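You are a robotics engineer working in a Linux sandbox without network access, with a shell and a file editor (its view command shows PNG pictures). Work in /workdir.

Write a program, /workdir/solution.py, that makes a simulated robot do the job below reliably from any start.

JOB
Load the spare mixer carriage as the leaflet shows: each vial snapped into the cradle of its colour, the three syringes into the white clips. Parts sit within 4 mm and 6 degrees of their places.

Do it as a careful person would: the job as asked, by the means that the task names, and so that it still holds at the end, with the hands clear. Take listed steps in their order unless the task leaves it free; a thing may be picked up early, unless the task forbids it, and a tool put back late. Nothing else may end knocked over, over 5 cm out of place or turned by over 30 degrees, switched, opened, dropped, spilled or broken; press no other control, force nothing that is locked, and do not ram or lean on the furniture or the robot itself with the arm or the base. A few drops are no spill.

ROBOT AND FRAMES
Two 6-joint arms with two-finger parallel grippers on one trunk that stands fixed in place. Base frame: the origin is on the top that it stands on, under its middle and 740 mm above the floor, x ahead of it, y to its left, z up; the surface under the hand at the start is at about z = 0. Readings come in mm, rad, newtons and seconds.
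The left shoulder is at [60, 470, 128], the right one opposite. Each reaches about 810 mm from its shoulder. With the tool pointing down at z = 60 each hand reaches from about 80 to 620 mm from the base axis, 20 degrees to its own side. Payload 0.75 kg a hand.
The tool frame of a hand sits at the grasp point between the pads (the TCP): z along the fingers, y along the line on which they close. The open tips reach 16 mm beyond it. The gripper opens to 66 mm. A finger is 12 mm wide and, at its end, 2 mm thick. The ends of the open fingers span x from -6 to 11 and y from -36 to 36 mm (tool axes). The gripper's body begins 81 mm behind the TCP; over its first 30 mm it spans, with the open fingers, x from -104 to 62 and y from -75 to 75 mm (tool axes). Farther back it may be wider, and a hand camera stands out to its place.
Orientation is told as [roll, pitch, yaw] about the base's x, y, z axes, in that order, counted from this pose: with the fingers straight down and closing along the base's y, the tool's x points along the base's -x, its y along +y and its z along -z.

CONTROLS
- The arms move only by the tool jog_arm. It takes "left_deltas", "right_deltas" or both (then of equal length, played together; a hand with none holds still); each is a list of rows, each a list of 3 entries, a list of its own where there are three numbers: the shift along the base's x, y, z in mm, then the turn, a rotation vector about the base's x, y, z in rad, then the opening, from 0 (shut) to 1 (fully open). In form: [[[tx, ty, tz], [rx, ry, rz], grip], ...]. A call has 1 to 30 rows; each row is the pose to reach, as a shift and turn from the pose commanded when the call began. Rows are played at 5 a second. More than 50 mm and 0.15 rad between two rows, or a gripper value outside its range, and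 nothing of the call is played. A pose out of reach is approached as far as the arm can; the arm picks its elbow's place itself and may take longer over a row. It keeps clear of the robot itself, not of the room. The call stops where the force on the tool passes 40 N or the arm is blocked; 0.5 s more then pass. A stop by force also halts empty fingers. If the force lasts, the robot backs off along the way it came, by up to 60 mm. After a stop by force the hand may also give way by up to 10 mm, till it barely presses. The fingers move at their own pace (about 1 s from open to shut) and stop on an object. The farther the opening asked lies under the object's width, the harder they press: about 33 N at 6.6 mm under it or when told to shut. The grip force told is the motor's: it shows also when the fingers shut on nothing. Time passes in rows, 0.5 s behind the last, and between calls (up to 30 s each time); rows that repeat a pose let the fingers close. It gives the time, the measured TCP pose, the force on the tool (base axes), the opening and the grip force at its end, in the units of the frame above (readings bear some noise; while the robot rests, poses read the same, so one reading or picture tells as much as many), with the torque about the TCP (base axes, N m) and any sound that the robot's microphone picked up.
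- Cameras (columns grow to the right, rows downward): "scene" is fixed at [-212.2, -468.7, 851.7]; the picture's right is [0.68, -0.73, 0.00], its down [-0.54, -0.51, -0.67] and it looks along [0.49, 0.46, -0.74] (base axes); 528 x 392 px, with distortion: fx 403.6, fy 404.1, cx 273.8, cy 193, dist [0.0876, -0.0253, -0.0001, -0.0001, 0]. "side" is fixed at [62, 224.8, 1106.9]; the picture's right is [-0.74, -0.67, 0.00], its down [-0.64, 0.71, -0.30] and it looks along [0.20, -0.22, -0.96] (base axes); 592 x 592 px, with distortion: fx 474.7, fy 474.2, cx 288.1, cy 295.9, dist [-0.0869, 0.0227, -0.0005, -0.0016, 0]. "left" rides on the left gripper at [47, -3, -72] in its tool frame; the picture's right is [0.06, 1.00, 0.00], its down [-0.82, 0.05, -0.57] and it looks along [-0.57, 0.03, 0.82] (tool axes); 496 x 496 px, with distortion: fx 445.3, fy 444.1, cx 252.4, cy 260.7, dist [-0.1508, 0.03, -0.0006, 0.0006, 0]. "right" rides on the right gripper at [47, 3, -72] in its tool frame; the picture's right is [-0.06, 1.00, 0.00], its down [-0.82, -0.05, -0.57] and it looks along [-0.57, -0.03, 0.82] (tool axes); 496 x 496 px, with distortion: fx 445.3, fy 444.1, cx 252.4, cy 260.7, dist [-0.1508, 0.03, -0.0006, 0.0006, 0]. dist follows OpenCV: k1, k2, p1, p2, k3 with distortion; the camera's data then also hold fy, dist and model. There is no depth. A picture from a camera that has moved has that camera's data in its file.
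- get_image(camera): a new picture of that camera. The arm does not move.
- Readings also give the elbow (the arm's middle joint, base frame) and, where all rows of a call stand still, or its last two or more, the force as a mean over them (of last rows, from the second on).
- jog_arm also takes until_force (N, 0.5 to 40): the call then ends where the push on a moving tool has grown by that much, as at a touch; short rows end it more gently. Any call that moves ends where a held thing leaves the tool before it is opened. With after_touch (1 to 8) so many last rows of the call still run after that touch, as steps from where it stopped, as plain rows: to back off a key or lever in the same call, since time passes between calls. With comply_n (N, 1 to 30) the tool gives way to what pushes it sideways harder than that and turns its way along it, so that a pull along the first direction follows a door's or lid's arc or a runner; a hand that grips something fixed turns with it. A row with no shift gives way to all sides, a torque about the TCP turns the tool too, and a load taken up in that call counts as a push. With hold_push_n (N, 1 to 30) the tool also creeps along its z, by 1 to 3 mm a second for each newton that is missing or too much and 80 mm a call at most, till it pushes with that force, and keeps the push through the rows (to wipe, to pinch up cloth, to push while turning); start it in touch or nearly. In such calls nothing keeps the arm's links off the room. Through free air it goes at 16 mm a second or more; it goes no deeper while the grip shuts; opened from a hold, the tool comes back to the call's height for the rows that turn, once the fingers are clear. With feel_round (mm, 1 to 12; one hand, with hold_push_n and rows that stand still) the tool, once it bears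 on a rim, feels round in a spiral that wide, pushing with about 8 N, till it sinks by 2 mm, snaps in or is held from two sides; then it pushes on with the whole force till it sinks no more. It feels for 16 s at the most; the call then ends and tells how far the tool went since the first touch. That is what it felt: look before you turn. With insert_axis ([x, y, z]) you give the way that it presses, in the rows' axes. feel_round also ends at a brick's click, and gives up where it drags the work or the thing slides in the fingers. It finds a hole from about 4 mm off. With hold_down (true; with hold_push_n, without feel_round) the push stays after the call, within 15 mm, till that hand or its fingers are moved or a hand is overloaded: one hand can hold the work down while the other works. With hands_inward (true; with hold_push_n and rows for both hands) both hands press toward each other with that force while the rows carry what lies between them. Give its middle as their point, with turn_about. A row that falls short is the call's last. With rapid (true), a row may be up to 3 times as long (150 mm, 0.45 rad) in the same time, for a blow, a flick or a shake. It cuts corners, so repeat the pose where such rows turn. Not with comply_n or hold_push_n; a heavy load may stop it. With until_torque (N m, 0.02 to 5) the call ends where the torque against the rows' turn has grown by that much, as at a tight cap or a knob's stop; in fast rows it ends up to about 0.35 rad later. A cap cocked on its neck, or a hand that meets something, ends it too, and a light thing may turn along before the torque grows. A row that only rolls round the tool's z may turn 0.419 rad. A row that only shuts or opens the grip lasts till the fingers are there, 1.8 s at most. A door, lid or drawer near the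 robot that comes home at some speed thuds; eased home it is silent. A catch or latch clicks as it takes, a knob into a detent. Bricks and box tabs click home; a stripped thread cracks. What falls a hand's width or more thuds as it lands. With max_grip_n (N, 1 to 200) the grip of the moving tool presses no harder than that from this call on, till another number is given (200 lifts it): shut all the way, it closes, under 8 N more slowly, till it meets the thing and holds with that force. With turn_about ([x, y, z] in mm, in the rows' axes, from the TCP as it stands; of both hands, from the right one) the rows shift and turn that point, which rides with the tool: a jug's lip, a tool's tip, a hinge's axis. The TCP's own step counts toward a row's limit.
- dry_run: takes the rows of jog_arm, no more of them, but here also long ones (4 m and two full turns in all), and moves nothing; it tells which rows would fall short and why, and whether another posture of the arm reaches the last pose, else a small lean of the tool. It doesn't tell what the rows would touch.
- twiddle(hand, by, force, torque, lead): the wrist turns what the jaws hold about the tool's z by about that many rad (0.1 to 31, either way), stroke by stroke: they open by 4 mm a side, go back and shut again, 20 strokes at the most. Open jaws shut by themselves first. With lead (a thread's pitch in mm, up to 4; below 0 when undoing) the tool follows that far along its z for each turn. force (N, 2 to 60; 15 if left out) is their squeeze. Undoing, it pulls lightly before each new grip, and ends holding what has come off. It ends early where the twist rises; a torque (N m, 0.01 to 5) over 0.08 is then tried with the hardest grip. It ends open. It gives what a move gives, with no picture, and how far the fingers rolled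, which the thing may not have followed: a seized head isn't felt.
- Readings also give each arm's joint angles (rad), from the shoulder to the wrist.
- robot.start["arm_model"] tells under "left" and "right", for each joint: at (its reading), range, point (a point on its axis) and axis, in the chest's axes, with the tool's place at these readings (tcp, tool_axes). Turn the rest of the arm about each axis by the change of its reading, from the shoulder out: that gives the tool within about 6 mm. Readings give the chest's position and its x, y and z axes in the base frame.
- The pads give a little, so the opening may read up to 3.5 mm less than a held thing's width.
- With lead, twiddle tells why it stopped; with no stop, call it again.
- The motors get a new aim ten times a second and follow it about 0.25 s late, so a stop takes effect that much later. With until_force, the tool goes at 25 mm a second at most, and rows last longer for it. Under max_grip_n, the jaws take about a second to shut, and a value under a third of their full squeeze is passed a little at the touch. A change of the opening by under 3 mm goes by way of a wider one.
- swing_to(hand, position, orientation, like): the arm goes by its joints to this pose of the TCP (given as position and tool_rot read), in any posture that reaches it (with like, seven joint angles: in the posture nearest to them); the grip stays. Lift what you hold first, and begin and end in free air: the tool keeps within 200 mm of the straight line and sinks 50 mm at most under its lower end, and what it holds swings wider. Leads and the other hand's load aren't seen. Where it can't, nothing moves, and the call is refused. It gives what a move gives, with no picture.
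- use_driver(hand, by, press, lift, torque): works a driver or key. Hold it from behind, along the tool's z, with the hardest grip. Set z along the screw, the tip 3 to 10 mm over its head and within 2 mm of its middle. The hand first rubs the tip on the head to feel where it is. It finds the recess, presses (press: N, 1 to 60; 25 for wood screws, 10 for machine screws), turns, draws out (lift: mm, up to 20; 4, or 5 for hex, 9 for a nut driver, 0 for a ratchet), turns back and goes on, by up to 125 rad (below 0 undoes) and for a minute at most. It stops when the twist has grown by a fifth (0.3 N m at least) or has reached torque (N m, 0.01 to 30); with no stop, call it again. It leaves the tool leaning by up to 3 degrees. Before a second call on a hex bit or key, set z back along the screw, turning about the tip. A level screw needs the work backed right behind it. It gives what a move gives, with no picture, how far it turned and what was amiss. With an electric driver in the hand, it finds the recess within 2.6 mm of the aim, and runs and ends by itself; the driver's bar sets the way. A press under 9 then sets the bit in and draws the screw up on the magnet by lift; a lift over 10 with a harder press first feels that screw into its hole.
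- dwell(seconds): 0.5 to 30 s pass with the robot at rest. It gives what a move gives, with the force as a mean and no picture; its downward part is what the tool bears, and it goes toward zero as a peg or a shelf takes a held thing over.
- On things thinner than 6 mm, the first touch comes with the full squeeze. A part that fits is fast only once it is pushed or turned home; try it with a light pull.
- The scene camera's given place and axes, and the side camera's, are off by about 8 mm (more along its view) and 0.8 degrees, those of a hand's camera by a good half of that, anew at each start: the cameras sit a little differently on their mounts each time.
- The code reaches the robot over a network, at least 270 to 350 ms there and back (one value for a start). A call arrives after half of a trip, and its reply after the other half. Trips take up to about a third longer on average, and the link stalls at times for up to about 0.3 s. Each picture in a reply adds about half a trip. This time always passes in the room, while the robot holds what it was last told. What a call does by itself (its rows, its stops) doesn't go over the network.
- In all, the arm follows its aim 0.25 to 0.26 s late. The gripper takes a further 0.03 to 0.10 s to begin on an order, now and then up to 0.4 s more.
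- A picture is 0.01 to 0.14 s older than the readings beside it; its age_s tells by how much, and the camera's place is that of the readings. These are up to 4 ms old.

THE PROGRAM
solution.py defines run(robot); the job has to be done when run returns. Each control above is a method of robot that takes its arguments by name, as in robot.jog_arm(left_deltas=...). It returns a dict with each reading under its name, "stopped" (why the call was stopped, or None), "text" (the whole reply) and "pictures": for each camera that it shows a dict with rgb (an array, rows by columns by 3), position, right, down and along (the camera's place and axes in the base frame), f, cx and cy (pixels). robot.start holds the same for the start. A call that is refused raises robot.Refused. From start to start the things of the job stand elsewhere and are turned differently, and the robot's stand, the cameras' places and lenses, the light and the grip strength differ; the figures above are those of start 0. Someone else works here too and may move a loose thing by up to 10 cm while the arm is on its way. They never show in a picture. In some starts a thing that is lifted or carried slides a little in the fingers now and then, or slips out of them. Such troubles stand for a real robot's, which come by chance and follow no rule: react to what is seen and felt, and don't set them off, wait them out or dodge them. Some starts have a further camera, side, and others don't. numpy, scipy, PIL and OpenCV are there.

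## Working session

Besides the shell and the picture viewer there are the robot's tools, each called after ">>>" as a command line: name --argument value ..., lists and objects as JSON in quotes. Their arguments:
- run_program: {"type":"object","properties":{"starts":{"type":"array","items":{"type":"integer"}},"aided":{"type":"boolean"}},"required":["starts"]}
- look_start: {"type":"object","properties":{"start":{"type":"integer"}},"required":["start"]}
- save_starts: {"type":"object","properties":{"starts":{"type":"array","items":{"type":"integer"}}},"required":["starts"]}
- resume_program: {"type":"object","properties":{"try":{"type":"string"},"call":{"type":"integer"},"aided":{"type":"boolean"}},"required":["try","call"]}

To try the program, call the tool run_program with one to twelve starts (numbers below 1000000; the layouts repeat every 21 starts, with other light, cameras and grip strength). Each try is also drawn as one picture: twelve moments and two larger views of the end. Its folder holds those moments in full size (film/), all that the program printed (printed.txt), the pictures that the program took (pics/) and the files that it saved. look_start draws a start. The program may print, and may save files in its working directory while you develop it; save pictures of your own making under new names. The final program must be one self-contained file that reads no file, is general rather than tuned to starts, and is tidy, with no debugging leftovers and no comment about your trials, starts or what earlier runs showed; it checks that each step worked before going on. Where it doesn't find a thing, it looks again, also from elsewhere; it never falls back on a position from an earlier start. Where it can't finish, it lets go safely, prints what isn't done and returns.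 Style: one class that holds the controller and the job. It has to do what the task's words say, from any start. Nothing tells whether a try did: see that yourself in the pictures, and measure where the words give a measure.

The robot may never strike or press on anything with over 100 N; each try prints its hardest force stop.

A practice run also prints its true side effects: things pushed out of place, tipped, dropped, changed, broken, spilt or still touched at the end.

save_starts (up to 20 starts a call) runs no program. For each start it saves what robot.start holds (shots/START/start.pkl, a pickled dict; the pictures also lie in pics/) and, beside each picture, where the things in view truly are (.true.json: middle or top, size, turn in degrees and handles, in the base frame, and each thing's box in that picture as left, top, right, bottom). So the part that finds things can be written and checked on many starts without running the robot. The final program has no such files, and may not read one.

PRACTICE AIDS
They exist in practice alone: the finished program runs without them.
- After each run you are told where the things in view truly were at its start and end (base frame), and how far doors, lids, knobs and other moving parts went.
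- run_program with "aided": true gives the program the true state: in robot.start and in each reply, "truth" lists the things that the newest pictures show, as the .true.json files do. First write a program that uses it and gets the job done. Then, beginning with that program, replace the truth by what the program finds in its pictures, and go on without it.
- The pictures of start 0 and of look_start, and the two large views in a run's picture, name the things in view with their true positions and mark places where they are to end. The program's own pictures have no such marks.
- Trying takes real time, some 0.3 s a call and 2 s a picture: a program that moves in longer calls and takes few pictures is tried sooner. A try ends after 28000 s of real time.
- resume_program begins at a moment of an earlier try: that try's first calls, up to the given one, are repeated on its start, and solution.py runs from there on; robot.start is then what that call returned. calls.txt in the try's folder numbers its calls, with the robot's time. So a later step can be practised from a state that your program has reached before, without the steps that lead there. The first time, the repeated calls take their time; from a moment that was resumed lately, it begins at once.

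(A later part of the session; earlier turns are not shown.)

```bash
cd /workdir; cat src/a_geo.py src/b_models.py
```

```text
"""Load the mixer carriage: each vial into the cradle of its colour, then the three syringes into the clips.

Lengths are in mm and angles in rad. Poses are 4 x 4 frames, in the base frame unless named otherwise.
"""
from itertools import combinations, product
from types import SimpleNamespace as Bag

import cv2
import numpy as np
from scipy.optimize import least_squares
from scipy.spatial.transform import Rotation

DEG = np.pi / 180
X, Y, Z = 0, 1, 2


# ---------------------------------------------------------------- frames

def rot(vector):
    return cv2.Rodrigues(np.array(vector, float))[0]


def rotvec(matrix):
    return Rotation.from_matrix(matrix).as_rotvec()


def frame(origin=(0, 0, 0), axes=np.eye(3)):
    origin = np.asarray(origin, float)
    T = np.zeros(origin.shape[:-1] + (4, 4)) + np.eye(4)
    T[..., :3, :3], T[..., :3, 3] = axes, origin
    return T


def spin(axis, angle):
    """Turn about a coordinate axis; an array of angles gives an array of frames."""
    T = np.zeros(np.shape(angle) + (4, 4)) + np.eye(4)
    i, j = (axis + 1) % 3, (axis + 2) % 3
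    T[..., i, i] = T[..., j, j] = np.cos(angle)
    T[..., j, i], T[..., i, j] = np.sin(angle), -np.sin(angle)
    return T


def inv(T):
    return frame(-T[:3, :3].T @ T[:3, 3], T[:3, :3].T)


def apply(T, points):
    points = np.asarray(points, float)
    if T.ndim == 2:
        return points @ T[:3, :3].T + T[:3, 3]
    return points @ T[:, :3, :3].transpose(0, 2, 1) + T[:, None, :3, 3]


def step(vector):
    return frame(vector[:3], rot(vector[3:]))


def unstep(T):
    return np.r_[T[:3, 3], rotvec(T[:3, :3])]


def raised(T, height):
    return frame((0, 0, height)) @ T


def length(vector):
    return np.linalg.norm(vector, axis=-1)


def unit(vector):
    vector = np.asarray(vector, float)
    return vector / (length(vector)[..., None] + 1e-12)


def along(origin, axis):
    """Frame with its z on the axis and its x as far downward as that allows."""
    z = unit(axis)
    y = unit(np.cross(z, (0, 0, -1) if abs(z[2]) < .99 else (1, 0, 0)))
    return frame(origin, np.c_[np.cross(y, z), y, z])


def spread(shift, turn):
    """Covariance of a pose in its own axes, from standard deviations in mm and degrees."""
    return np.diag(np.r_[np.ones(3) * shift, np.ones(3) * turn * DEG] ** 2)


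def carry_over(cov, T):
    """Covariance of the pose P @ T, given that of P."""
    back = T[:3, :3].T
    A = np.block([[back, back @ np.cross(np.eye(3), T[:3, 3]).T], [np.zeros((3, 3)), back]])
    return A @ cov @ A.T


# ---------------------------------------------------------------- arms

JOINT_LOW = np.array([-3.0, -1.76, .3, -3.0, .25, -3.02])
JOINT_HIGH = np.array([3.0, 1.18, 3.05, 3.0, 2.16, 3.02])
FRICTION = np.array([.33, .5, .55, .2, .2, .35]) * DEG
SOFTNESS = np.array([.13, .14, .125, .3, .3, .3]) * DEG       # give per N m
FULL_GAP = 66.0
PAD_X = 3.5                                                   # middle of the pads along the tool's x

# Balls (x, y, z, radius) that cover a finger (y counted from its pad), the hand and the links.
FINGER_BALLS = np.array([(x, y, z, r) for xs, y, z, r in (
    ((1, 7), 1, 12.6, 2), ((-1, 8), 3.5, 5, 3.5), ((-3, 8), 6.5, -5, 5.5), ((-5, 9), 10, -17, 7.5),
    ((-9, 11), 13.5, -32, 10), ((-13, 16), 16, -48, 12), ((-8, 10), 16, -62, 12)) for x in xs], float)
HAND_BALLS = np.array([(x, y, -84, 17) for x in (-8, 10) for y in (-60, -36, -12, 12, 36, 60)] + [
    (52, 0, -79, 13), (32, 0, -84, 8), (-84, 0, -112, 32), (-45, 0, -120, 22),
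    (0, 0, -115, 36), (0, 0, -155, 38), (0, 0, -200, 45)], float)
FOREARM_BALLS = np.array([(0, 0, z, r) for z, r in ((0, 55), (60, 38), (110, 36), (160, 38), (205, 40), (250, 42))], float)
UPPER_ARM_BALLS = np.array([(0, 0, z, r) for z, r in ((0, 65), (70, 45), (130, 36), (180, 36), (230, 40), (290, 55))], float)


def links(side, q):
    """Frames of the upper arm, the forearm and the tool; side is -1 for the left arm and 1 for the right."""
    upper = frame((60, -470 * side, 128)) @ spin(Z, side * q[..., 0]) @ spin(Y, q[..., 1])
    fore = upper @ frame((59.55, 0, 300)) @ spin(Y, q[..., 2])
    wrist = fore @ frame((0, 0, 300)) @ spin(Z, side * q[..., 3]) @ spin(Y, q[..., 4]) @ spin(Z, side * q[..., 5])
    return upper, fore, wrist @ frame((0, 0, 199.8))


def solve_joints(side, tool):
    """Joint angles for tool poses, elbow up and wrist bent forward; NaN where out of reach."""
    wrist = tool[..., :3, 3] - 199.8 * tool[..., :3, 2] - (60, -470 * side, 128)
    heading, far, upper = np.arctan2(wrist[..., 1], wrist[..., 0]), length(wrist), np.hypot(59.55, 300)
    lean = np.arctan2(length(wrist[..., :2]), wrist[..., 2])
    with np.errstate(invalid="ignore"):
        shoulder = lean - np.arccos((upper ** 2 + far ** 2 - 300 ** 2) / (2 * upper * far)) - np.arctan2(59.55, 300)
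        fore = lean + np.arccos((300 ** 2 + far ** 2 - upper ** 2) / (600 * far))
    M = spin(Y, -fore) @ spin(Z, -heading) @ tool
    return np.stack([side * heading, shoulder, fore - shoulder, side * np.arctan2(M[..., 1, 2], M[..., 0, 2]),
                     np.arccos(np.clip(M[..., 2, 2], -1, 1)), side * np.arctan2(M[..., 2, 1], -M[..., 2, 0])], -1)


def load_torques(side, q, weight, own=9.81):
    """Joint torques (N m) from a weight (N) at the TCP and from the arm's own masses."""
    def energy(q):
        upper, fore, tool = links(side, q)
        masses = (.8 * upper @ (40, 0, 204, 1) + 1.2 * fore @ (0, 0, 165, 1) + .75 * tool @ (-10, 0, -120, 1))
        return (own * masses[..., 2] + weight * tool[..., 2, 3]) / 1000
    return (energy(q)[..., None] - energy(q[..., None, :] + 1e-4 * np.eye(6))) / 1e-4


def nominal_mount(side):
    """The hand camera in the tool frame, as drawn."""
    return frame((47.43, 2.8 * side, -71.6)) @ spin(Z, 3.44 * DEG * side) @ spin(Y, -35.08 * DEG) @ spin(Z, 90 * DEG)


def hand_balls(gap):
    finger = FINGER_BALLS + (0, gap / 2, 0, 0)
    return np.r_[finger, finger * (1, -1, 1, 1), HAND_BALLS]


def placed(T, balls):
    centres = apply(T, balls[:, :3])
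    return np.concatenate([centres, np.broadcast_to(balls[:, 3:], centres.shape[:-1] + (1,))], -1)


def ball_gap(a, b):
    """Least distance between two sets of balls, for each posture."""
    apart = (a[..., :3] ** 2).sum(-1)[:, :, None] + (b[..., :3] ** 2).sum(-1)[:, None]
    apart = np.sqrt(np.maximum(apart - 2 * a[..., :3] @ b[..., :3].transpose(0, 2, 1), 0))
    return (apart - a[:, :, None, 3] - b[:, None, :, 3]).min((1, 2))


# ---------------------------------------------------------------- solids

def block(T, low, high):
    low, high = np.array(low, float), np.array(high, float)
    return Bag(into=inv(T @ frame((low + high) / 2)), half=(high - low) / 2)


def rod(T, radius, start, end):
    return Bag(into=inv(T @ frame((0, 0, (start + end) / 2))), half=np.array([radius, (end - start) / 2]))


def distance_to(solid, points):
    """Signed distance of points from a block or a rod."""
    x, y, z = np.abs(solid.into[:3, :3] @ points.reshape(-1, 3).T + solid.into[:3, 3:])
    over = np.array([np.hypot(x, y), z] if len(solid.half) == 2 else [x, y, z]) - solid.half[:, None]
    return (np.sqrt((np.maximum(over, 0) ** 2).sum(0)) + np.minimum(over.max(0), 0)).reshape(points.shape[:-1])


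TABLE = block(frame(), (-2000, -2000, -500), (2000, 2000, 0))
UNSEEN = block(frame(), (200, -2000, -500), (2000, 2000, 230))
ROBOT_BODY = [rod(frame(), 57, -50, 60), rod(along((0, 0, 0), (-159, 0, 555)), 42, 0, 760),
              rod(frame((60, 470, 0)), 118, -50, 25), rod(frame((60, -470, 0)), 118, -50, 25),
              rod(frame((60, 470, 0)), 88, -50, 90), rod(frame((60, -470, 0)), 88, -50, 90)]


# ---------------------------------------------------------------- what the things look like

COLOURS = ("green", "yellow", "red", "blue")                  # in the leaflet's order
CRADLE_Y = {colour: -77.0 * i for i, colour in enumerate(COLOURS)}
CLIP_Y = (-297.0, -347.0, -397.0)
LEAFLET_LEAN = 27 * DEG
TAG = (-88.4, 53.6)                                           # x and z of the flat colour tags


def outline(points, colour="", closed=True, pitch=2.0):
    """Edge samples (point, direction, colour) along a polygon."""
    points, samples = np.array(points, float), []
    for a, b in zip(points, np.roll(points, -1, 0) if closed else points[1:]):
        span = length(b - a)
        n = max(1, int(span / (pitch if span < 80 else 5)))
        samples += [(a + (b - a) * (i + 1) / (n + 1), (b - a) / span, colour) for i in range(n)]
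    return samples


def strand(points, colour="", pitch=2.0):
    return outline(points, colour, False, pitch)


def flat(x0, x1, y0, y1, z, colour=""):
    return outline([(x0, y0, z), (x1, y0, z), (x1, y1, z), (x0, y1, z)], colour)


def ring(z, radius, colour=""):
    angles = np.linspace(0, 2 * np.pi, int(24 + 2 * radius), endpoint=False)
    return [((radius * np.cos(a), radius * np.sin(a), z), (-np.sin(a), np.cos(a), 0), colour) for a in angles]


def packed(samples):
    return tuple(np.array(column) for column in zip(*samples))


def carriage_model():
    """The carriage. Its origin is on the table under the middle of the green cradle's wire clips."""
    edges = strand([(20.3, -268, 53), (20.3, -422.6, 53), (-95.7, -422.6, 53), (-95.7, 51.2, 53), (20.3, 51.2, 53)])
    walls = [(15.6, -266, 53, 20.4, 35, 82), (-80, -267, 53, -77.2, 36, 64.4)]
    walls += [(-80, y0, 53, -77.2, y1, 86) for y0, y1 in ((13, 36), (-64, -13), (-141, -90), (-218, -167), (-267, -244))]
    wires, spots = [], []
    for colour, y in CRADLE_Y.items():
        edges += flat(-95.6, -81.2, y - 22, y + 22, 53.6, colour) + flat(15.6, 20.4, y - 21.9, y + 21.9, 82.9, colour)
        spots += [((x, y + d, z), colour) for x, z in ((-91, 53), (-86, 53), (18, 82)) for d in (-16, -6, 6, 16)]
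        for x in (15.6, 20.4):
            edges += strand([(x, y - 21.9, 82.9), (x, y - 21.9, 60.9), (x, y + 21.9, 60.9), (x, y + 21.9, 82.9)], colour)
        for x in (-80.1, -77.2):
            edges += strand([(x, y - 12.7, 80), (x, y - 12.7, 64.5), (x, y + 12.7, 64.5), (x, y + 12.7, 80)])
            edges += strand([(x, y + 17, 86.5), (x, y + 32, 86.5)]) + strand([(x, y - 17, 86.5), (x, y - 32, 86.5)])
        for s in (-1, 1):
            foot, ridge, back = y + s * 12.1, y + s * 20.45, y + s * 23.1
            edges += outline([(-54.2, foot, 52.8), (-14.1, foot, 52.8), (-14.1, ridge, 61.1), (-54.2, ridge, 61.1)])
            edges += strand([(-54.2, back, 60.6), (-14.1, back, 60.6)])
            wires.append((-10, y + s * 26 - 5, 53, 10, y + s * 26 + 5, 105))
    for y in CLIP_Y:
        edges += flat(-70.15, -56, y - 6, y + 6, 65.4)
        walls.append((-70, y - 6, 53, -56, y + 6, 65))
        for s in (-1, 1):
            knee, lip = y + s * 7, y + s * 14.4
            edges += outline([(-69.2, knee, 79.8), (-69.2, lip, 86.9), (-56.9, lip, 86.9), (-56.9, knee, 79.8)])
            walls.append((-69, y + s * 10 - 2, 53, -57, y + s * 10 + 2, 80))
            wires.append((-69, y + s * 11 - 4, 53, -57, y + s * 11 + 4, 87))
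        for x0, x1 in ((-10.7, -5.55), (1.0, 6.15)):
            walls.append((x0, y - 15, 53, x1, y + 15, 65))
            for s in (-1, 1):
                inner, outer = y + s * 11.5, y + s * 15
                walls.append((x0, y + s * 12.2 - 2.8, 53, x1, y + s * 12.2 + 2.8, 76.5))
                edges += strand([(x0, outer, 76.8), (x1, outer, 76.8)])
                for x in (x0, x1):
                    edges += strand([(x, inner, 76.8), (x, outer, 76.8), (x, outer, 60)])
            for x in (x0, x1):
                edges += strand([(x, y - 8.9, 65.5), (x, y + 8.9, 65.5)])
    return Bag(edges=packed(edges), walls=np.array(walls, float), spots=packed(spots),
               boxes=[(-100, -424, -50, 22, 53, 54)] + walls + wires,
               hull=[(-100, -424, -50, 22, 53, 54), (-81, -413, -50, 21, 37, 87), (-10, -262, -50, 10, 31, 105)])


def part_shape(profile, edges, rods, **figures):
    """A turned part with its z towards the coloured head; profile rows are (z, radius, colour from there on)."""
    sides = [(z0 + (z1 - z0) * t, r0 + (r1 - r0) * t, (r1 - r0) / (z1 - z0), colour)
             for (z0, r0, colour), (z1, r1, _) in zip(profile, profile[1:]) if z1 - z0 > 1
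             for t in np.linspace(0, 1, max(3, int((z1 - z0) / 1.5) + 2))[1:-1]]
    balls = [(0, 0, z, r * 1.08) for r, a, b in rods
             for z in np.linspace(min(a + .6 * r, (a + b) / 2), max(b - .6 * r, (a + b) / 2), int((b - a) / (r + 3)) + 1)]
    return Bag(profile=np.array([row[:2] for row in profile], float).T, sides=packed(sides), edges=packed(edges),
               rods=rods, balls=np.array(balls), **figures)


def grasp(z, lean, depth=0.0, roll=0.0, cost=0.0):
    """The tool in a part's frame: pads at z, wrist leaning towards the head, the axis depth beyond the TCP."""
    pose = frame((0, 0, z)) @ spin(Z, roll * DEG) @ spin(Y, (90 + lean) * DEG) @ frame((-PAD_X, 0, -depth))
    return Bag(pose=pose, cost=cost, z=z, lean=lean, roll=roll)


CARRIAGE = carriage_model()

# The vial's origin is 45 mm above its bottom.
VIAL = part_shape(
    profile=[(-45, 22, ""), (-44, 24.5, ""), (7.1, 24.5, "own"), (22.1, 24.5, ""), (29, 24.2, ""), (36, 20, ""),
             (43, 9, ""), (55.4, 8.7, ""), (55.5, 10.6, ""), (63.2, 10.6, ""), (63.3, 11.8, "own"), (66, 11.8, "")],
    edges=ring(-34.8, 24.5) + ring(7.1, 24.5, "own") + ring(22.1, 24.5, "own") + ring(55.5, 10.6)
    + ring(63.3, 11.8, "own") + ring(66, 11.8, "own"),
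    rods=[(24.5, -45, 36), (12, 36, 66)], radius=24.5, head=65.0, head_size=11.8, foot=45.0, weight=1.3,
    grasps=[grasp(0, 28), grasp(0, 35, cost=1), grasp(4, 20, cost=3), grasp(-3, 45, 3, cost=6)],
    rough_grasps=[grasp(24, 90), grasp(18, 70), grasp(12, 55)],
    openings=(66.0, 60.0), release=58.0, hover=38.0, push=14.0)

# The syringe's origin is the middle of its flange, whose wings lie along y.
FLANGE = [(-8.3, -9.2), (-8.3, 9.2), (-4.4, 15.4), (4.4, 15.4), (8.3, 9.2), (8.3, -9.2), (4.4, -15.4), (-4.4, -15.4)]
SYRINGE = part_shape(
    profile=[(-43.8, 8.4, ""), (-41.4, 8.4, ""), (-41.3, 6.3, ""), (-1.3, 6.3, ""), (-1.2, 8.55, ""), (75, 8.55, ""),
             (82, 4.4, ""), (87.7, 4.4, ""), (87.8, 5.5, "own"), (97, 5.5, "own"), (100.9, 3.5, "")],
    edges=ring(-43.8, 8.4) + ring(-41.4, 8.4) + ring(87.8, 5.5, "own") + ring(100.9, 3.5, "own")
    + outline([(x, y, -1.25) for x, y in FLANGE], pitch=1) + outline([(x, y, 1.25) for x, y in FLANGE], pitch=1),
    rods=[(8.5, -44, 101), (15.5, -1.5, 1.5)], radius=8.5, head=94.3, head_size=6.8, foot=44.0, weight=.1,
    grasps=[grasp(28, lean, 8.5 + lean / 20 + abs(roll) / 7, roll, lean / 8 + abs(roll)) for lean in (0, 15, 28) for roll in (0, -10, 10)],
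    rough_grasps=[grasp(z, lean, 9 + abs(lean) / 18 + abs(roll) / 7, roll, abs(lean) / 10 + abs(roll) / 2 + abs(z - 40) / 12)
                  for z in (-25, 45, 66, 94) for lean in (-25, 0, 20, 35) for roll in (0, -14, 14)],
    openings=(40.0, 28.0), release=32.0, hover=24.0, push=10.0)


def behind_walls(eye, points, walls):
    sight = eye - points
    sight = np.where(np.abs(sight) < 1e-6, 1e-6, sight)[:, None]
    a, b = (walls[:, :3] + .3 - points[:, None]) / sight, (walls[:, 3:] - .3 - points[:, None]) / sight
    return (np.maximum(np.minimum(a, b).max(2), 0) < np.minimum(np.maximum(a, b).min(2), 1)).any(1)


def carriage_edges(eye):
    """The carriage's edges that show from the eye, which is given in the carriage's frame."""
    keep = ~behind_walls(eye, CARRIAGE.edges[0], CARRIAGE.walls)
    return tuple(column[keep] for column in CARRIAGE.edges)


def part_edges(shape, colour, eye):
    """A part's contour and rims that show from the eye, which is given in the part's frame."""
    z, radius, slope, names = shape.sides
    cosine = (radius + slope * (eye[2] - z)) / (length(eye[:2]) + 1e-6)
    groups = [shape.edges]
    for s in (-1, 1):
        angle = np.arctan2(eye[1], eye[0]) + s * np.arccos(np.clip(cosine, -1, 1))
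        out, real = np.c_[np.cos(angle), np.sin(angle)], np.abs(cosine) < .95
        groups.append((np.c_[out * radius[:, None], z][real], unit(np.c_[out * slope[:, None], z * 0 + 1])[real], names[real]))
    points, directions, names = (np.concatenate(column) for column in zip(*groups))
    sight = points[:, None] + unit(eye - points)[:, None] * np.geomspace(.7, 70, 16)[:, None]
    keep = (length(sight[..., :2]) > np.interp(sight[..., 2], *shape.profile, 0, 0) - .3).all(1)
    return points[keep], directions[keep], np.where(names == "own", colour, "")[keep]


def finger_corners(gap, s):
    corners = np.array([(-20.7, 5.62, -40), (-.69, 0, 14.5), (9.06, 0, 14.6), (9.03, 1.88, 14.8), (15.9, 17.53, -20)])
    return (corners + (0, gap / 2, 0)) * (1, s, 1)


def finger_edges(gap):
    return packed(strand(finger_corners(gap, 1), pitch=1) + strand(finger_corners(gap, -1), pitch=1))
```

```bash
cd /workdir; cat src/c_vision.py src/d_find.py
```

```text
# ---------------------------------------------------------------- pictures

# Middle hue, half width of the hue range and least saturation of each paint.
PAINTS = {"green": (135, 35, .3), "yellow": (45, 15, .5), "red": (0, 17, .42), "blue": (217, 18, .42), "purple": (270, 24, .28)}


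def make_view(picture, gain=(1, 1, 1)):
    rgb = cv2.GaussianBlur(np.asarray(picture["rgb"], np.float32), (0, 0), .7) * np.float32(gain)
    hue, saturation, value = cv2.split(cv2.cvtColor(rgb, cv2.COLOR_RGB2HSV))
    paint = {}
    for name, (middle, half, least) in PAINTS.items():
        paint[name] = (np.clip((half - np.abs((hue - middle + 180) % 360 - 180)) / 5 + .5, 0, 1)
                       * np.clip((saturation - least) / .12 + .5, 0, 1) * np.clip((saturation * value - 10) / 8, 0, 1))
    return Bag(rgb=rgb, paint=paint, free=np.ones(rgb.shape[:2], np.float32), ridges={}, spotted={},
               size=np.array(rgb.shape[1::-1]), focal=np.array([picture["f"], picture.get("fy", picture["f"])]),
               centre=np.array([picture["cx"], picture["cy"]]), lens=np.array(picture.get("dist", np.zeros(5)), float))


def project(view, points):
    """Pixels of points given in the camera's frame."""
    depth = np.maximum(points[..., 2], 1.0)
    x, y = points[..., 0] / depth, points[..., 1] / depth
    r = np.minimum(x * x + y * y, 1.2)
    k1, k2, p1, p2, k3 = view.lens
    bulge = 1 + r * (k1 + r * (k2 + r * k3)) + 2 * np.clip(p1 * y + p2 * x, -.01, .01)
    return np.stack([x * bulge + p2 * r, y * bulge + p1 * r], -1) * view.focal + view.centre


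def rays(view, pixels):
    K = np.array([[view.focal[0], 0, view.centre[0]], [0, view.focal[1], view.centre[1]], [0, 0, 1]])
    flat_rays = cv2.undistortPoints(np.array(pixels, float).reshape(-1, 1, 2), K, view.lens).reshape(-1, 2)
    return unit(np.c_[flat_rays, np.ones(len(flat_rays))])


def at_height(view, pixel, z):
    """The point at height z that shows in this pixel."""
    ray, eye = view.camera[:3, :3] @ rays(view, pixel)[0], view.camera[:3, 3]
    return eye + ray * (z - eye[2]) / min(ray[2], -1e-3)


def sample(image, pixels):
    pixels = np.asarray(pixels, np.float32)
    values = cv2.remap(image, pixels.reshape(len(pixels), -1, 2), None, cv2.INTER_LINEAR, borderMode=cv2.BORDER_REPLICATE)
    return values.reshape(pixels.shape[:-1] + image.shape[2:])


def in_sight(view, points):
    """Pixels of points in the camera's frame, and which of them lie in the picture's uncovered part."""
    pixels = project(view, points)
    keep = (points[:, 2] > 20) & (pixels > 4).all(1) & (pixels < view.size - 5).all(1)
    column, row = pixels[keep].round().astype(int).T
    keep[keep] = view.free[row, column] > .5
    return pixels, keep


def cover(view, points):
    """Mark as hidden what lies behind the hull of these points in the camera's frame."""
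    points = points[points[:, 2] > 15]
    if len(points) > 2:
        hull = cv2.convexHull(project(view, points).round().astype(np.int32))
        cv2.fillConvexPoly(view.free, hull, 0)
        cv2.polylines(view.free, [hull], True, 0, 9)


def blobs(view, colour):
    """Middle and area of each patch of a paint."""
    _, _, stats, middles = cv2.connectedComponentsWithStats((view.paint[colour] * view.free > .5).astype(np.uint8))
    return [(middle, area) for middle, area in zip(middles[1:], stats[1:, 4]) if area >= 15]


def visible_edges(view, T, edges):
    points, directions, colours = edges(inv(T)[:3, 3])
    seen = apply(T, points)
    pixels, keep = in_sight(view, seen)
    tangent = project(view, apply(T, points + .5 * directions)) - pixels
    keep &= length(tangent) * seen[:, 2] > .12 * view.focal[0]
    tangent = unit(tangent[keep])
    return points[keep], colours[keep], pixels[keep], np.c_[-tangent[:, 1], tangent[:, 0]]


def edge_offsets(view, pixels, normals, colours, reach):
    """For each edge sample, how far along its normal the picture's edge lies, and how clear that edge is."""
    s = np.arange(-reach - 3, reach + 3.01, .5)
    line = pixels[:, None] + s[:, None] * normals[:, None]
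    aside = np.c_[normals[:, 1], -normals[:, 0]][:, None]
    profile = sum(sample(view.rgb, line + k * aside) for k in (-1.2, 0, 1.2)) / 3
    slope = length(profile[:, 2:] - profile[:, :-2]) / (profile[:, 1:-1].mean(2) + 60) * 100
    before, here, after, s = slope[:, 3:-5], slope[:, 4:-4], slope[:, 5:-3], s[5:-5]
    merit = ((here >= before) & (here > after)) * np.clip((here - 1.5) / (here + 4), 0, 1)
    for name in set(colours) - {""}:
        paint = sample(view.paint[name], line[colours == name])
        merit[colours == name] *= 1.6 * np.abs(paint[:, 10:] - paint[:, :-10])
    best = np.arange(len(pixels)), (merit * np.exp(-.5 * (s / (.7 * reach)) ** 2)).argmax(1)
    a, b, c = before[best], here[best], after[best]
    return s[best[1]] + .5 * np.clip(.5 * (a - c) / np.minimum(a - 2 * b + c, -1e-6), -.5, .5), merit[best]


def edge_jacobian(view, T, points, normals):
    pixels = project(view, apply(T, points))
    moves = np.stack([((project(view, apply(T, points + .01 * e)) - pixels) * normals).sum(1) / .01 for e in np.eye(3)], 1)
    return np.c_[moves, np.cross(points, moves)]


def refine(view, T, edges, prior, cov, reaches=(7, 5, 4, 3, 2, 2)):
    """Pull a model's pose T, in the camera's frame, onto the picture's edges."""
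    stiffness = np.linalg.inv(cov)
    for reach in reaches:
        points, colours, pixels, normals = visible_edges(view, T, edges)
        if len(points) < 12:
            return None
        offsets, merit = edge_offsets(view, pixels, normals, colours, reach)
        J, away, change = edge_jacobian(view, T, points, normals), unstep(inv(prior) @ T), np.zeros(6)
        for scale in (1.0, .6, .4):
            weight = merit / (1 + ((offsets - J @ change) / (scale * reach)) ** 2) ** 2
            info = J.T @ (J * weight[:, None])
            change = np.linalg.solve(info + stiffness, J.T @ (weight * offsets) - stiffness @ away)
        T = T @ step(change)
    slack = np.hypot(.6, .25 * view.focal[0] / apply(T, points)[:, 2])
    agree = merit * np.exp(-.5 * ((offsets - J @ change) / slack) ** 2)
    away, painted = unstep(inv(prior) @ T), colours != ""
    return Bag(T=T, info=info, support=agree.sum(), share=agree.mean(), surprise=away @ stiffness @ away,
               painted=agree[painted].sum() / max(painted.sum(), 8))


def ridge_maps(view, colour):
    """Half-size maps of the picture's edges, one for each of eight directions."""
    if colour not in view.ridges:
        grey = cv2.GaussianBlur(view.paint[colour], (0, 0), .8) * 40 if colour else np.log(view.rgb.mean(2) + 60) * 173
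        gx, gy = cv2.Sobel(grey, cv2.CV_32F, 1, 0) / 8, cv2.Sobel(grey, cv2.CV_32F, 0, 1) / 8
        size, angle = np.hypot(gx, gy), np.arctan2(gy, gx)
        crest = size > .7 * cv2.dilate(size, np.ones((3, 3)))
        size = np.clip((size - 1.5) / (size + 4), 0, 1) * crest * view.free * (2 if colour else 1)
        view.ridges[colour] = []
        for k in range(8):
            ridge = cv2.dilate(size * cv2.pow(np.cos(angle - k * np.pi / 8), 8), np.ones((3, 3)))
            ridge = cv2.resize(ridge, None, fx=.5, fy=.5, interpolation=cv2.INTER_AREA)
            view.ridges[colour].append(np.pad(cv2.GaussianBlur(ridge, (0, 0), 1.0), 100))
    return view.ridges[colour]


def shift_scores(view, pixels, normals, colours, radius):
    pad = int(radius) // 2 + 1
    directions = np.round(np.arctan2(normals[:, 1], normals[:, 0]) / np.pi * 8).astype(int) % 8
    total = np.zeros((2 * pad + 1,) * 2, np.float32)
    for (u, v), k, colour in zip(np.round(pixels / 2 - .25).astype(int) + 100, directions, colours):
        total += ridge_maps(view, colour)[k][v - pad:v + pad + 1, u - pad:u + pad + 1]
    return total


def locate(view, prior, cov, edges, radius, guesses=None, tries=3):
    """Search the picture for a model within radius pixels of each guess, and refine the best matches."""
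    found = []
    for T in guesses or [prior]:
        points, colours, pixels, normals = visible_edges(view, T, edges)
        if len(points) >= 12:
            axis, score = unit(apply(T, points.mean(0))), shift_scores(view, pixels, normals, colours, radius)
            for v, u in np.argwhere((score == cv2.dilate(score, np.ones((5, 5)))) & (score > .7 * score.max())):
                found.append((score[v, u], 2.0 * (np.array([u, v]) - len(score) // 2), T, axis, points))
    starts = []
    for _, shift, T, axis, points in sorted(found, key=lambda match: -match[0])[:40]:
        T = frame(axes=rot(np.cross(axis, rays(view, project(view, axis * 100) + shift)[0]))) @ T
        pixels = project(view, apply(T, points))
        if len(starts) < tries and all(length(project(view, apply(S, points)) - pixels).mean() > 5 for S in starts):
            starts.append(T)
    fits = [fit for fit in (refine(view, T, edges, prior, cov) for T in starts + [prior]) if fit]
    return max(fits, key=lambda fit: fit.support - fit.surprise, default=None)


# ---------------------------------------------------------------- finding things

def gaze(target, distance, heading, pitch):
    """Camera poses that look at the target from that distance, along that heading and that far downward."""
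    facing = frame(target) @ spin(Z, heading) @ spin(Y, np.pi / 2 + pitch) @ spin(Z, np.pi / 2)
    return facing @ frame(np.multiply.outer(distance, (0, 0, -1)))


def guess_carriage(view):
    """The carriage's rough pose from two of its colour tags, or None."""
    tags = [(colour, at_height(view, pixel, TAG[1])) for colour in COLOURS for pixel, area in blobs(view, colour) if area > 100]
    spots, colours = CARRIAGE.spots
    best, most = None, 11
    for (first, a), (second, b) in combinations(tags, 2):
        apart = CRADLE_Y[first] - CRADLE_Y[second]
        if apart and abs(length(a - b) / apart - 1) < .2:
            T = (frame((a + b) / 2) @ spin(Z, np.arctan2(b[0] - a[0], a[1] - b[1]))
                 @ frame((-TAG[0], -(CRADLE_Y[first] + CRADLE_Y[second]) / 2, -TAG[1])))
            pixels, keep = in_sight(view, apply(inv(view.camera) @ T, spots))
            score = sum((1.5 * sample(view.paint[c], pixels) - .5)[keep & (colours == c)].sum() for c in COLOURS)
            if score > most:
                best, most = T, score
    return best


def fit_part(view, part, pose, cov, radius, guesses=None):
    """Measure a part near the given pose. The fit also holds its pose in the base frame."""
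    into = inv(view.camera)
    fit = locate(view, into @ pose, cov, lambda eye: part_edges(part.shape, part.colour, eye), radius,
                 guesses and [into @ guess for guess in guesses])
    if fit:
        fit.pose = view.camera @ fit.T
    return fit


def spot_parts(view, part):
    """Fits of all that looks like this part, standing (a vial) or lying (a syringe) on the table."""
    shape, fits = part.shape, []
    if part.colour in view.spotted:
        return view.spotted[part.colour]
    for pixel, area in blobs(view, part.colour):
        head = at_height(view, pixel, shape.foot + shape.head if shape is VIAL else shape.radius)
        size = np.sqrt(area / np.pi) * apply(inv(view.camera), head)[2] / view.focal[0]
        if not .55 < size / shape.head_size < 1.35:
            continue
        if shape is VIAL:
            fits.append(fit_part(view, part, frame(head - (0, 0, shape.head)), spread((8, 8, 1), .3), 6))
        else:
            axes = [np.array([np.cos(a), np.sin(a), 0]) for a in np.arange(0, 360, 3) * DEG]
            guesses = [along(head - shape.head * axis, axis) for axis in axes]
            scores = [edge_score(view, part, guess) for guess in guesses]
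            tried = [fit_part(view, part, guesses[i], spread((1, 6, 6), (3, .3, .3)), 4) for i in np.argsort(scores)[-3:]]
            fits.append(max(filter(None, tried), key=lambda fit: fit.support, default=None))
    return view.spotted.setdefault(part.colour, [fit for fit in fits if fit])


def edge_score(view, part, pose):
    points, colours, pixels, normals = visible_edges(view, inv(view.camera) @ pose, lambda eye: part_edges(part.shape, part.colour, eye))
    return shift_scores(view, pixels, normals, colours, 0).max() / (len(points) + 60)


def guess_leaflet(views, carriage):
    """The pose of the leaflet's foot, from where the pictures show paper and where bare table; None if none shows it."""
    u, v = (g.ravel() for g in np.meshgrid(np.r_[-240, -218, np.linspace(-202, 202, 14), 218, 240], [-30, -8, 8, 30, 70, 120, 200, 280]))
    sheet = np.c_[np.where(v > 0, v * np.sin(LEAFLET_LEAN), v), u, np.maximum(v, 0) * np.cos(LEAFLET_LEAN)]
    inside = (np.abs(u) < 210) & (v > 0)
    maps = []
    for view in views:
        cover(view, apply(inv(view.camera) @ carriage, CARRIAGE.edges[0]))
        red, green, blue = cv2.split(view.rgb + 1)
        paper = (red > 1.04 * blue) & (red < 1.35 * blue) & (green > 1.035 * blue) & (green > 110)
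        maps.append(cv2.blur(np.float32(np.dstack([paper, blue > 1.06 * red])), (15, 15)))

    def poses(grid):
        return carriage @ frame(grid * (1, 1, 0)) @ spin(Z, grid[..., 2] * DEG)

    def scores(grid):
        points = apply(poses(grid), sheet).reshape(-1, 3)
        total = np.zeros((len(points), 2))
        for view, found in zip(views, maps):
            pixels, keep = in_sight(view, apply(inv(view.camera), points))
            total[keep] += found[pixels[keep, 1].astype(int), pixels[keep, 0].astype(int)]
        paper, table = total.T.reshape(2, len(grid), -1)
        return np.where(inside, paper - 2 * table, .3 * table - 2 * paper).sum(1)

    grid = np.array(list(product(range(-20, 381, 30), range(-700, 401, 40), range(-30, 31, 15))), float)
    for size in (1, 1, .5, .5, .25, .125):
        score = scores(grid)
        best = grid[score.argmax()]
        grid = best + size * np.array(list(product(range(-30, 31, 15), (-20, 0, 20), range(-10, 11, 5))))
    return poses(best), score.max()
```

```bash
cd /workdir; cat src/e_class.py
```

```text
# ---------------------------------------------------------------- the job

PARKED = np.array([-.35, -.4, 1.6, 0, 1.9, 0])
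SWEEP = ([(turn, -.49, 1.76, 0, 2.05, 0) for turn in (-.25, .35, .9, 1.4)]
         + [(turn, .1, 1.16, 0, 1.97, 0) for turn in (1.3, .9, .5, .1)])
# For each arm: where along the carriage to look, from how far, along which heading and how steeply.
CLOSE_LOOKS = ([(-190, 220, 0, 55), (-40, 190, -75, 45), (-20, 190, 195, 75), (-120, 190, 180, 85), (-200, 190, 180, 85)],
               [(-180, 220, 15, 55), (-330, 190, 0, 55), (-350, 190, 75, 55), (-340, 170, 180, 65), (-260, 190, 180, 85)])
MARGIN = 25.0                                                 # room kept while travelling
DETOUR_COST = 12.0
TABLE_COLOUR = np.array([135, 152, 154])


class Loader:
    def __init__(self, robot):
        self.robot = robot
        self.arms = [Bag(name=name, side=side, offsets=np.zeros(6), shift=np.zeros(3), mount=nominal_mount(side),
                         opening=FULL_GAP, held=None, gain=np.ones(3), finger_fits=[], sightings=[],
                         lag=np.zeros((6, 3)), lag_cov=np.tile(np.diag([.03, .12, .15]) * DEG, (6, 1, 1)) ** 2)
                     for name, side in (("left", -1), ("right", 1))]
        self.carriage = self.leaflet = None
        self.parts = [Bag(name=f"{colour} vial", colour=colour, shape=VIAL, pose=None, seat=along((-32.5, y, 78), (-1, 0, 0)))
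                      for colour, y in CRADLE_Y.items()]
        self.parts += [Bag(name=f"syringe {i + 1}", colour="purple", shape=SYRINGE, pose=None, seat=along((-2.25, y, 74), (-1, 0, 0)))
                       for i, y in enumerate(CLIP_Y)]
        self.read(robot.start)

    # ------------------------------------------------------------ moving

    def read(self, reply):
        for arm in self.arms:
            if arm.name + "_position" in reply:
                turn = Rotation.from_euler("xyz", reply[arm.name + "_tool_rot"]).as_matrix() * (-1, 1, -1)
                arm.q = solve_joints(arm.side, frame(reply[arm.name + "_position"], turn))
                arm.gap = reply[arm.name + "_finger_gap"]
        return reply

    def tool(self, arm, q=None):
        """Where the tool truly is at these joint readings."""
        return frame(arm.shift) @ links(arm.side, (arm.q if q is None else q) + arm.offsets)[2]

    def joints(self, arm, tool, spare=0.0):
        """The joint readings at which the tool truly has these poses; NaN where it cannot."""
        true = solve_joints(arm.side, frame(-arm.shift) @ tool)
        q = true - arm.offsets
        within = (np.minimum(q, true) > JOINT_LOW + spare) & (np.maximum(q, true) < JOINT_HIGH - spare)
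        return np.where(within.all(-1, keepdims=True), q, np.nan)

    def lag_terms(self, arm, q, trend):
        torque = load_torques(arm.side, q, arm.held.shape.weight if arm.held else 0.0)
        return np.stack([torque, trend + 0 * q, 1 + 0 * q], -1)

    def command_for(self, arm, q, trend=0.0):
        """The command at which the soft joints come to rest at q, when they get there moving with that trend."""
        return q - (self.lag_terms(arm, q, trend) * (arm.lag + np.c_[SOFTNESS, -FRICTION, np.zeros(6)])).sum(-1)

    def learn_lag(self, arm, wanted, trend):
        """Kalman step for each joint's sag, friction and offset."""
        terms = self.lag_terms(arm, wanted, trend)
        arm.lag_cov = arm.lag_cov + (np.diag([.002, .025, .035]) * DEG) ** 2
        pull = np.einsum("jab,jb->ja", arm.lag_cov, terms)
        gain = pull / ((pull * terms).sum(1) + (.07 * DEG) ** 2)[:, None] * np.abs(trend)[:, None]
        arm.lag = arm.lag + gain * np.clip(arm.q - wanted, -.4 * DEG, .4 * DEG)[:, None]
        arm.lag_cov = arm.lag_cov - gain[:, :, None] * pull[:, None]

    def sync(self, arm):
        """Give the arm a known command at the place where it is."""
        q = self.command_for(arm, arm.q)
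        arm.aim = links(arm.side, q)[2]
        self.read(self.robot.swing_to(
            hand=arm.name, position=arm.aim[:3, 3].tolist(), like=np.insert(q, 2, 0).tolist(),
            orientation=Rotation.from_matrix(arm.aim[:3, :3] * (-1, 1, -1)).as_euler("xyz").tolist()))

    def jog(self, arm, aims):
        for first in range(0, len(aims), 30):
            rows = [[(T[:3, 3] - arm.aim[:3, 3]).tolist(), rotvec(T[:3, :3] @ arm.aim[:3, :3].T).tolist(), arm.opening / FULL_GAP]
                    for T in aims[first:first + 30]]
            stopped = self.read(self.robot.jog_arm(**{arm.name + "_deltas": rows}))["stopped"]
            arm.aim = aims[first + len(rows) - 1]
            if stopped:
                self.sync(arm)
                raise RuntimeError(f"the {arm.name} arm was stopped: {stopped}")

    def grip(self, arm, opening):
        if opening != arm.opening:
            arm.opening = opening
            self.jog(arm, [arm.aim] * 2)

    def follow(self, arm, path, pace=30.0, free=True):
        """Go through these postures at up to pace mm a row, leading each joint by its sag and friction."""
        path = np.vstack([arm.q, path])
        fine = np.vstack([path[:1]] + [np.linspace(a, b, 21)[1:] for a, b in zip(path, path[1:])])
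        tools = self.tool(arm, fine)
        turn = np.maximum(np.linalg.norm(np.diff(tools[:, :3, :3], axis=0), axis=(1, 2)) / 2 ** .5, np.abs(np.diff(fine, axis=0)).max(1))
        effort = np.r_[0, np.cumsum(np.maximum(length(np.diff(tools[:, :3, 3], axis=0)), 280 * turn))] / pace
        rows = np.arange(int(effort[-1]) + (3 if effort[-1] > 1 else 1))
        speed = np.minimum(rows, rows[::-1]).clip(max=2) + 1
        q = np.stack([np.interp(np.cumsum(speed) / speed.sum() * effort[-1], effort, column) for column in fine.T], 1)
        q = np.vstack([q, q[-1], q[-1]])
        trend = np.zeros_like(q)
        for i, change in enumerate(np.diff(np.vstack([arm.q, q[:-1]]), axis=0)):
            trend[i] = np.where(np.abs(change) > .02 * DEG, np.sign(change), trend[i - 1])
        self.jog(arm, links(arm.side, self.command_for(arm, q, trend))[2])
        if free:
            self.learn_lag(arm, q[-1], trend[-2])

    def line_to(self, arm, start, goal):
        """Postures along the straight line between two tool poses."""
        shift, turn = goal[:3, 3] - start[:3, 3], rotvec(goal[:3, :3] @ start[:3, :3].T)
        shares = np.linspace(0, 1, int(length(shift) / 12) + 2)[1:]
        return self.joints(arm, np.array([frame(start[:3, 3] + t * shift, rot(t * turn) @ start[:3, :3]) for t in shares]))

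    def slide(self, arm, goal, pace=12.0, within=np.inf, free=True):
        """Move the tool straight to a pose, and correct it till it is that near."""
        for _ in range(5):
            path = self.line_to(arm, self.tool(arm), goal)
            if np.isnan(path).any():
                raise RuntimeError(f"the {arm.name} arm does not reach that far")
            self.follow(arm, path, pace, free)
            if length(unstep(inv(goal) @ self.tool(arm)) * (1, 1, 1, 60, 60, 60)) < within:
                break

    # ------------------------------------------------------------ keeping clear

    def solids(self, without=(), boxes=CARRIAGE.hull):
        """All that the arms must keep off, but for the table."""
        solids = ROBOT_BODY + (self.leaflet or [UNSEEN])
        if self.carriage is not None:
            solids = solids + [block(self.carriage, box[:3], box[3:]) for box in boxes]
        return solids + [rod(part.pose, *piece) for part in self.parts for piece in part.shape.rods
                         if part.pose is not None and not any(part is skipped for skipped in without)]

    def balls(self, arm, q, gap, load=None):
        """Balls that cover the hand with its load, and those that cover the links, for each posture."""
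        upper, fore, tool = links(arm.side, np.atleast_2d(q) + arm.offsets)
        hand = hand_balls(gap) if load is None else np.r_[load, hand_balls(gap)]
        return placed(frame(arm.shift) @ tool, hand), placed(fore, FOREARM_BALLS), placed(upper, UPPER_ARM_BALLS)

    def room(self, arm, q, solids, gap=FULL_GAP, load=None):
        """Least distance of the arm from the solids, from the other arm and from itself, for each posture."""
        hand, fore, upper = self.balls(arm, q, gap, load)
        moving = np.concatenate([hand, fore], 1)
        other = self.other(arm)
        gaps = [(distance_to(solid, moving[..., :3]) - moving[..., 3]).min(1) for solid in solids]
        gaps += [ball_gap(moving, np.concatenate(self.balls(other, PARKED, FULL_GAP), 1)) - 10,
                 ball_gap(hand, upper), ball_gap(hand[:, :-3], fore) + 15]
        return np.min(gaps, 0)

    def other(self, arm):
        return self.arms[arm is self.arms[0]]

    def route(self, arm, goal):
        """Postures that lead to the goal with room to spare, over the things on the table where that can be done."""
        solids, start = self.solids([arm.held]) + [TABLE], arm.q
        load = placed(arm.hold, arm.held.shape.balls) if arm.held else None
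        ends, end_room = self.tool(arm, np.array([start, goal])), self.room(arm, [start, goal], solids, arm.gap, load)

        def spare(vias):
            path = [start] + vias + [goal]
            q = np.vstack([np.linspace(a, b, int(length((b - a) * (3, 3, 3, 1.5, 1.5, 1)) / .1) + 2) for a, b in zip(path, path[1:])])
            gone = length(self.tool(arm, q)[:, None, :3, 3] - ends[:, :3, 3])
            return (self.room(arm, q, solids, arm.gap, load) - np.minimum(MARGIN, (end_room - 3 + .12 * gone).min(1))).min()

        def above(q, height):
            hand = self.balls(arm, q, arm.gap, load)[0][0]
            rise = max(0, height - (hand[:, 2] - hand[:, 3]).min())
            lifted = self.joints(arm, raised(self.tool(arm, q), rise))
            return q - (0, rise / 400, 0, 0, 0, 0) if np.isnan(lifted[0]) else lifted

        def choices():
            if length(ends[0, :3, 3] - ends[1, :3, 3]) < 100:
                yield []
            for height in (145, 200, 290):
                yield [above(start, height), above(goal, height)]
            rng = np.random.default_rng(0)
            for _ in range(80):
                a, b = above(start, rng.uniform(60, 260)), above(goal, rng.uniform(60, 260))
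                middle = a + (b - a) * rng.uniform(0, 1, 6) + rng.normal((0, -.25, 0, 0, 0, 0), .25)
                yield [a, middle.clip(JOINT_LOW + .1, JOINT_HIGH - .1), b]

        best, most = None, -MARGIN / 2
        for vias in choices():
            left = spare(vias)
            if left > most:
                best, most = vias + [goal], left
            if left >= 0:
                break
        if best is None:
            raise RuntimeError(f"no free way for the {arm.name} arm")
        return best

    def go(self, arm, goal):
        if goal is not PARKED:
            self.park(self.other(arm))
        self.follow(arm, self.route(arm, np.array(goal)))
        if np.abs(arm.q - goal).max() > 3 * DEG:
            self.sync(arm)
            raise RuntimeError(f"the {arm.name} arm did not arrive")

    def park(self, arm):
        if np.abs(arm.q - PARKED).max() > 3 * DEG:
            self.go(arm, PARKED)

    # ------------------------------------------------------------ looking

    def snap(self, arm):
        return Bag(arm=arm, q=arm.q, gap=arm.gap, picture=self.robot.get_image(camera=arm.name)["pictures"][arm.name])

    def view(self, shot):
        view = make_view(shot.picture, shot.arm.gain)
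        view.camera = self.tool(shot.arm, shot.q) @ shot.arm.mount
        for s in (-1, 1):
            corners = np.r_[finger_corners(shot.gap, s), [(20, s * (shot.gap / 2 + 28), -42), (-20, s * (shot.gap / 2 + 35), -45)]]
            cover(view, apply(inv(shot.arm.mount), packed(outline(corners))[0]))
        return view

    def viewpoint(self, arm, target, distance, heading=None, pitch=65 * DEG):
        """The free posture with an open view of the target that comes nearest to the wishes, or None."""
        grid = np.array(list(product((1, 1.25, 1.6, 2), np.arange(0, 360, 15) * DEG, np.arange(35, 90, 10) * DEG)))
        cameras = gaze(target, distance * grid[:, 0], grid[:, 1], grid[:, 2])
        q = self.joints(arm, cameras @ inv(arm.mount), spare=.05)
        cost = 3 * grid[:, 0] + 2 * np.abs(grid[:, 2] - pitch) + .3 * length(q - arm.q) + 3 * np.maximum(.7 - q[:, 4], 0)
        if heading is not None:
            cost += 2 * np.abs((grid[:, 1] - heading + np.pi) % (2 * np.pi) - np.pi)
        order = np.argsort(cost)[:np.isfinite(cost).sum()]
        solids = self.solids() + [TABLE]
        for first in range(0, len(order), 40):
            some = order[first:first + 40]
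            sight = np.linspace(target, cameras[some, :3, 3], 16)[5:]
            good = np.min([distance_to(solid, sight).min(0) for solid in solids], 0) > 10
            good &= self.room(arm, q[some], solids) > MARGIN + 10
            if good.any():
                return q[some[good][0]]
        return None

    def look(self, arm, target, distance, heading=None, pitch=65 * DEG):
        q = self.viewpoint(arm, target, distance, heading, pitch)
        if q is None:
            return None
        self.grip(arm, FULL_GAP)
        self.go(arm, q)
        return self.snap(arm)

    def sweep(self, arm):
        shots = []
        for q in SWEEP:
            self.go(arm, q)
            shots.append(self.snap(arm))
        return shots

    # ------------------------------------------------------------ calibration

    def balance(self, arm, shots):
        """Take the camera's colour cast and brightness out, by the bluer half of what it saw, which is the table."""
        pixels = np.concatenate([np.asarray(shot.picture["rgb"])[:170:6, ::6].reshape(-1, 3) for shot in shots]) + 1.0
        pixels = pixels[pixels.sum(1) > .7 * np.median(pixels.sum(1))]
        blueness = pixels[:, 2] / pixels[:, 0]
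        arm.gain = TABLE_COLOUR / np.median(pixels[blueness > np.median(blueness)], 0)

    def sight_fingers(self, arm):
        """Measure how the camera sits on the hand."""
        prior, edges = inv(nominal_mount(arm.side)), finger_edges(arm.gap)
        guesses = [frame((0, 0, back)) @ prior for back in range(-15, 16, 5)]
        fit = locate(make_view(self.snap(arm).picture), prior, carry_over(spread((3, 3, 7), .6), prior), lambda eye: edges, 50, guesses)
        if fit and fit.share > .4:
            arm.finger_fits.append((fit.T, self.weights(fit, spread(.2, .2))))

    @staticmethod
    def weights(fit, noise):
        return np.linalg.inv(np.linalg.cholesky(4 * np.linalg.inv(fit.info + 1e-4 * np.eye(6)) + noise))

    def sight_carriage(self, shot, rough=False):
        """Measure the carriage in a picture, going by its colour tags or by what is known so far."""
        view, arm = self.view(shot), shot.arm
        pose = guess_carriage(view) if rough else self.carriage
        if pose is None:
            return False
        held = inv(self.tool(arm, shot.q)) @ pose
        cov = spread(8, 3) if rough else carry_over(spread(3, 1), held)
        fit = locate(view, inv(view.camera) @ pose, cov, carriage_edges, 30)
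        if not fit or fit.share < .3 or fit.support < 80:
            return False
        arm.sightings.append((shot.q, fit.T, self.weights(fit, carry_over(spread(.4, .12), held))))
        return True

    def calibrate(self):
        """Solve for the carriage's place and each arm's joint offsets and camera mount from all sightings."""
        scale = np.r_[np.array([1, 1, 1, 3, 3, 4]) * DEG, 1.5, 1.5, 1.5, 2.5, 2.5, 6, np.ones(3) * .4 * DEG]

        def misfit(values):
            self.carriage = frame((*values[:2], 0)) @ spin(Z, values[2] * DEG)
            errors = [values[3:]]
            for arm, own in zip(self.arms, values[3:].reshape(2, -1) * scale):
                arm.offsets, arm.shift, arm.mount = own[:6], own[6:9], nominal_mount(arm.side) @ step(own[9:])
                pairs = [(weights, inv(T) @ inv(arm.mount)) for T, weights in arm.finger_fits]
                if arm.sightings:
                    q, T, weights = packed(arm.sightings)
                    pairs += zip(weights, np.linalg.inv(self.tool(arm, q) @ arm.mount @ T) @ self.carriage)
                if pairs:
                    weights, off = packed(pairs)
                    errors.append(np.einsum("nab,nb->na", weights, np.c_[off[:, :3, 3], rotvec(off[:, :3, :3])]).ravel())
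            return np.concatenate(errors)

        known = [np.r_[arm.offsets, arm.shift, unstep(inv(nominal_mount(arm.side)) @ arm.mount)] / scale for arm in self.arms]
        values = np.r_[self.carriage[:2, 3], unstep(self.carriage)[5] / DEG, np.concatenate(known)]
        for loss in ("soft_l1", "cauchy"):
            values = least_squares(misfit, values, loss=loss, f_scale=3, max_nfev=30, ftol=1e-5).x
        misfit(values)

    def survey(self):
        shots = []
        for arm in self.arms:
            self.sync(arm)
        for arm in self.arms:
            self.park(arm)
        for arm in self.arms:
            for opening in (30.0, FULL_GAP):
                self.grip(arm, opening)
                self.sight_fingers(arm)
            shots += self.sweep(arm)
            self.balance(arm, shots[-len(SWEEP):])
        self.find_carriage(shots)
        views = [self.view(shot) for shot in shots]
        for part in self.parts:
            self.recognise(part, views)
        self.find_leaflet(views)
        for arm, wishes in zip(self.arms[::-1], CLOSE_LOOKS[::-1]):
            for y, distance, heading, pitch in wishes:
                shot = self.look(arm, apply(self.carriage, (-40, y, 65)), distance, heading * DEG, pitch * DEG)
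                if shot and self.sight_carriage(shot):
                    self.calibrate()

    def find_carriage(self, shots):
        for shot in shots:
            self.sight_carriage(shot, rough=True)
        seen = [unstep(self.tool(arm, q) @ arm.mount @ T) for arm in self.arms for q, T, _ in arm.sightings]
        self.carriage = step(np.median(seen, 0))
        self.calibrate()
        for arm in self.arms:
            arm.sightings = []
        for shot in shots:
            self.sight_carriage(shot)
        self.calibrate()

    def find_leaflet(self, views):
        self.set_leaflet(guess_leaflet(views, self.carriage)[0])

    def set_leaflet(self, foot):
        self.leaflet = [block(foot @ spin(Y, LEAFLET_LEAN), (-6, -214, -30), (110, 214, 302)),
                        block(foot, (100, -214, -30), (197, 214, 200)),
                        block(self.carriage, (410, -2000, -500), (900, 2000, 2000))]

    def recognise(self, part, views):
        others = [apply(other.pose, (0, 0, other.shape.head)) for other in self.parts if other is not part and other.pose is not None]
        fits = [fit for view in views for fit in spot_parts(view, part) if fit.share > .3 and fit.painted > .3 and fit.support > 60
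                and all(length(apply(fit.pose, (0, 0, part.shape.head)) - head) > 11 for head in others)]
        if fits:
            part.pose = max(fits, key=lambda fit: fit.support).pose
        return bool(fits)
```

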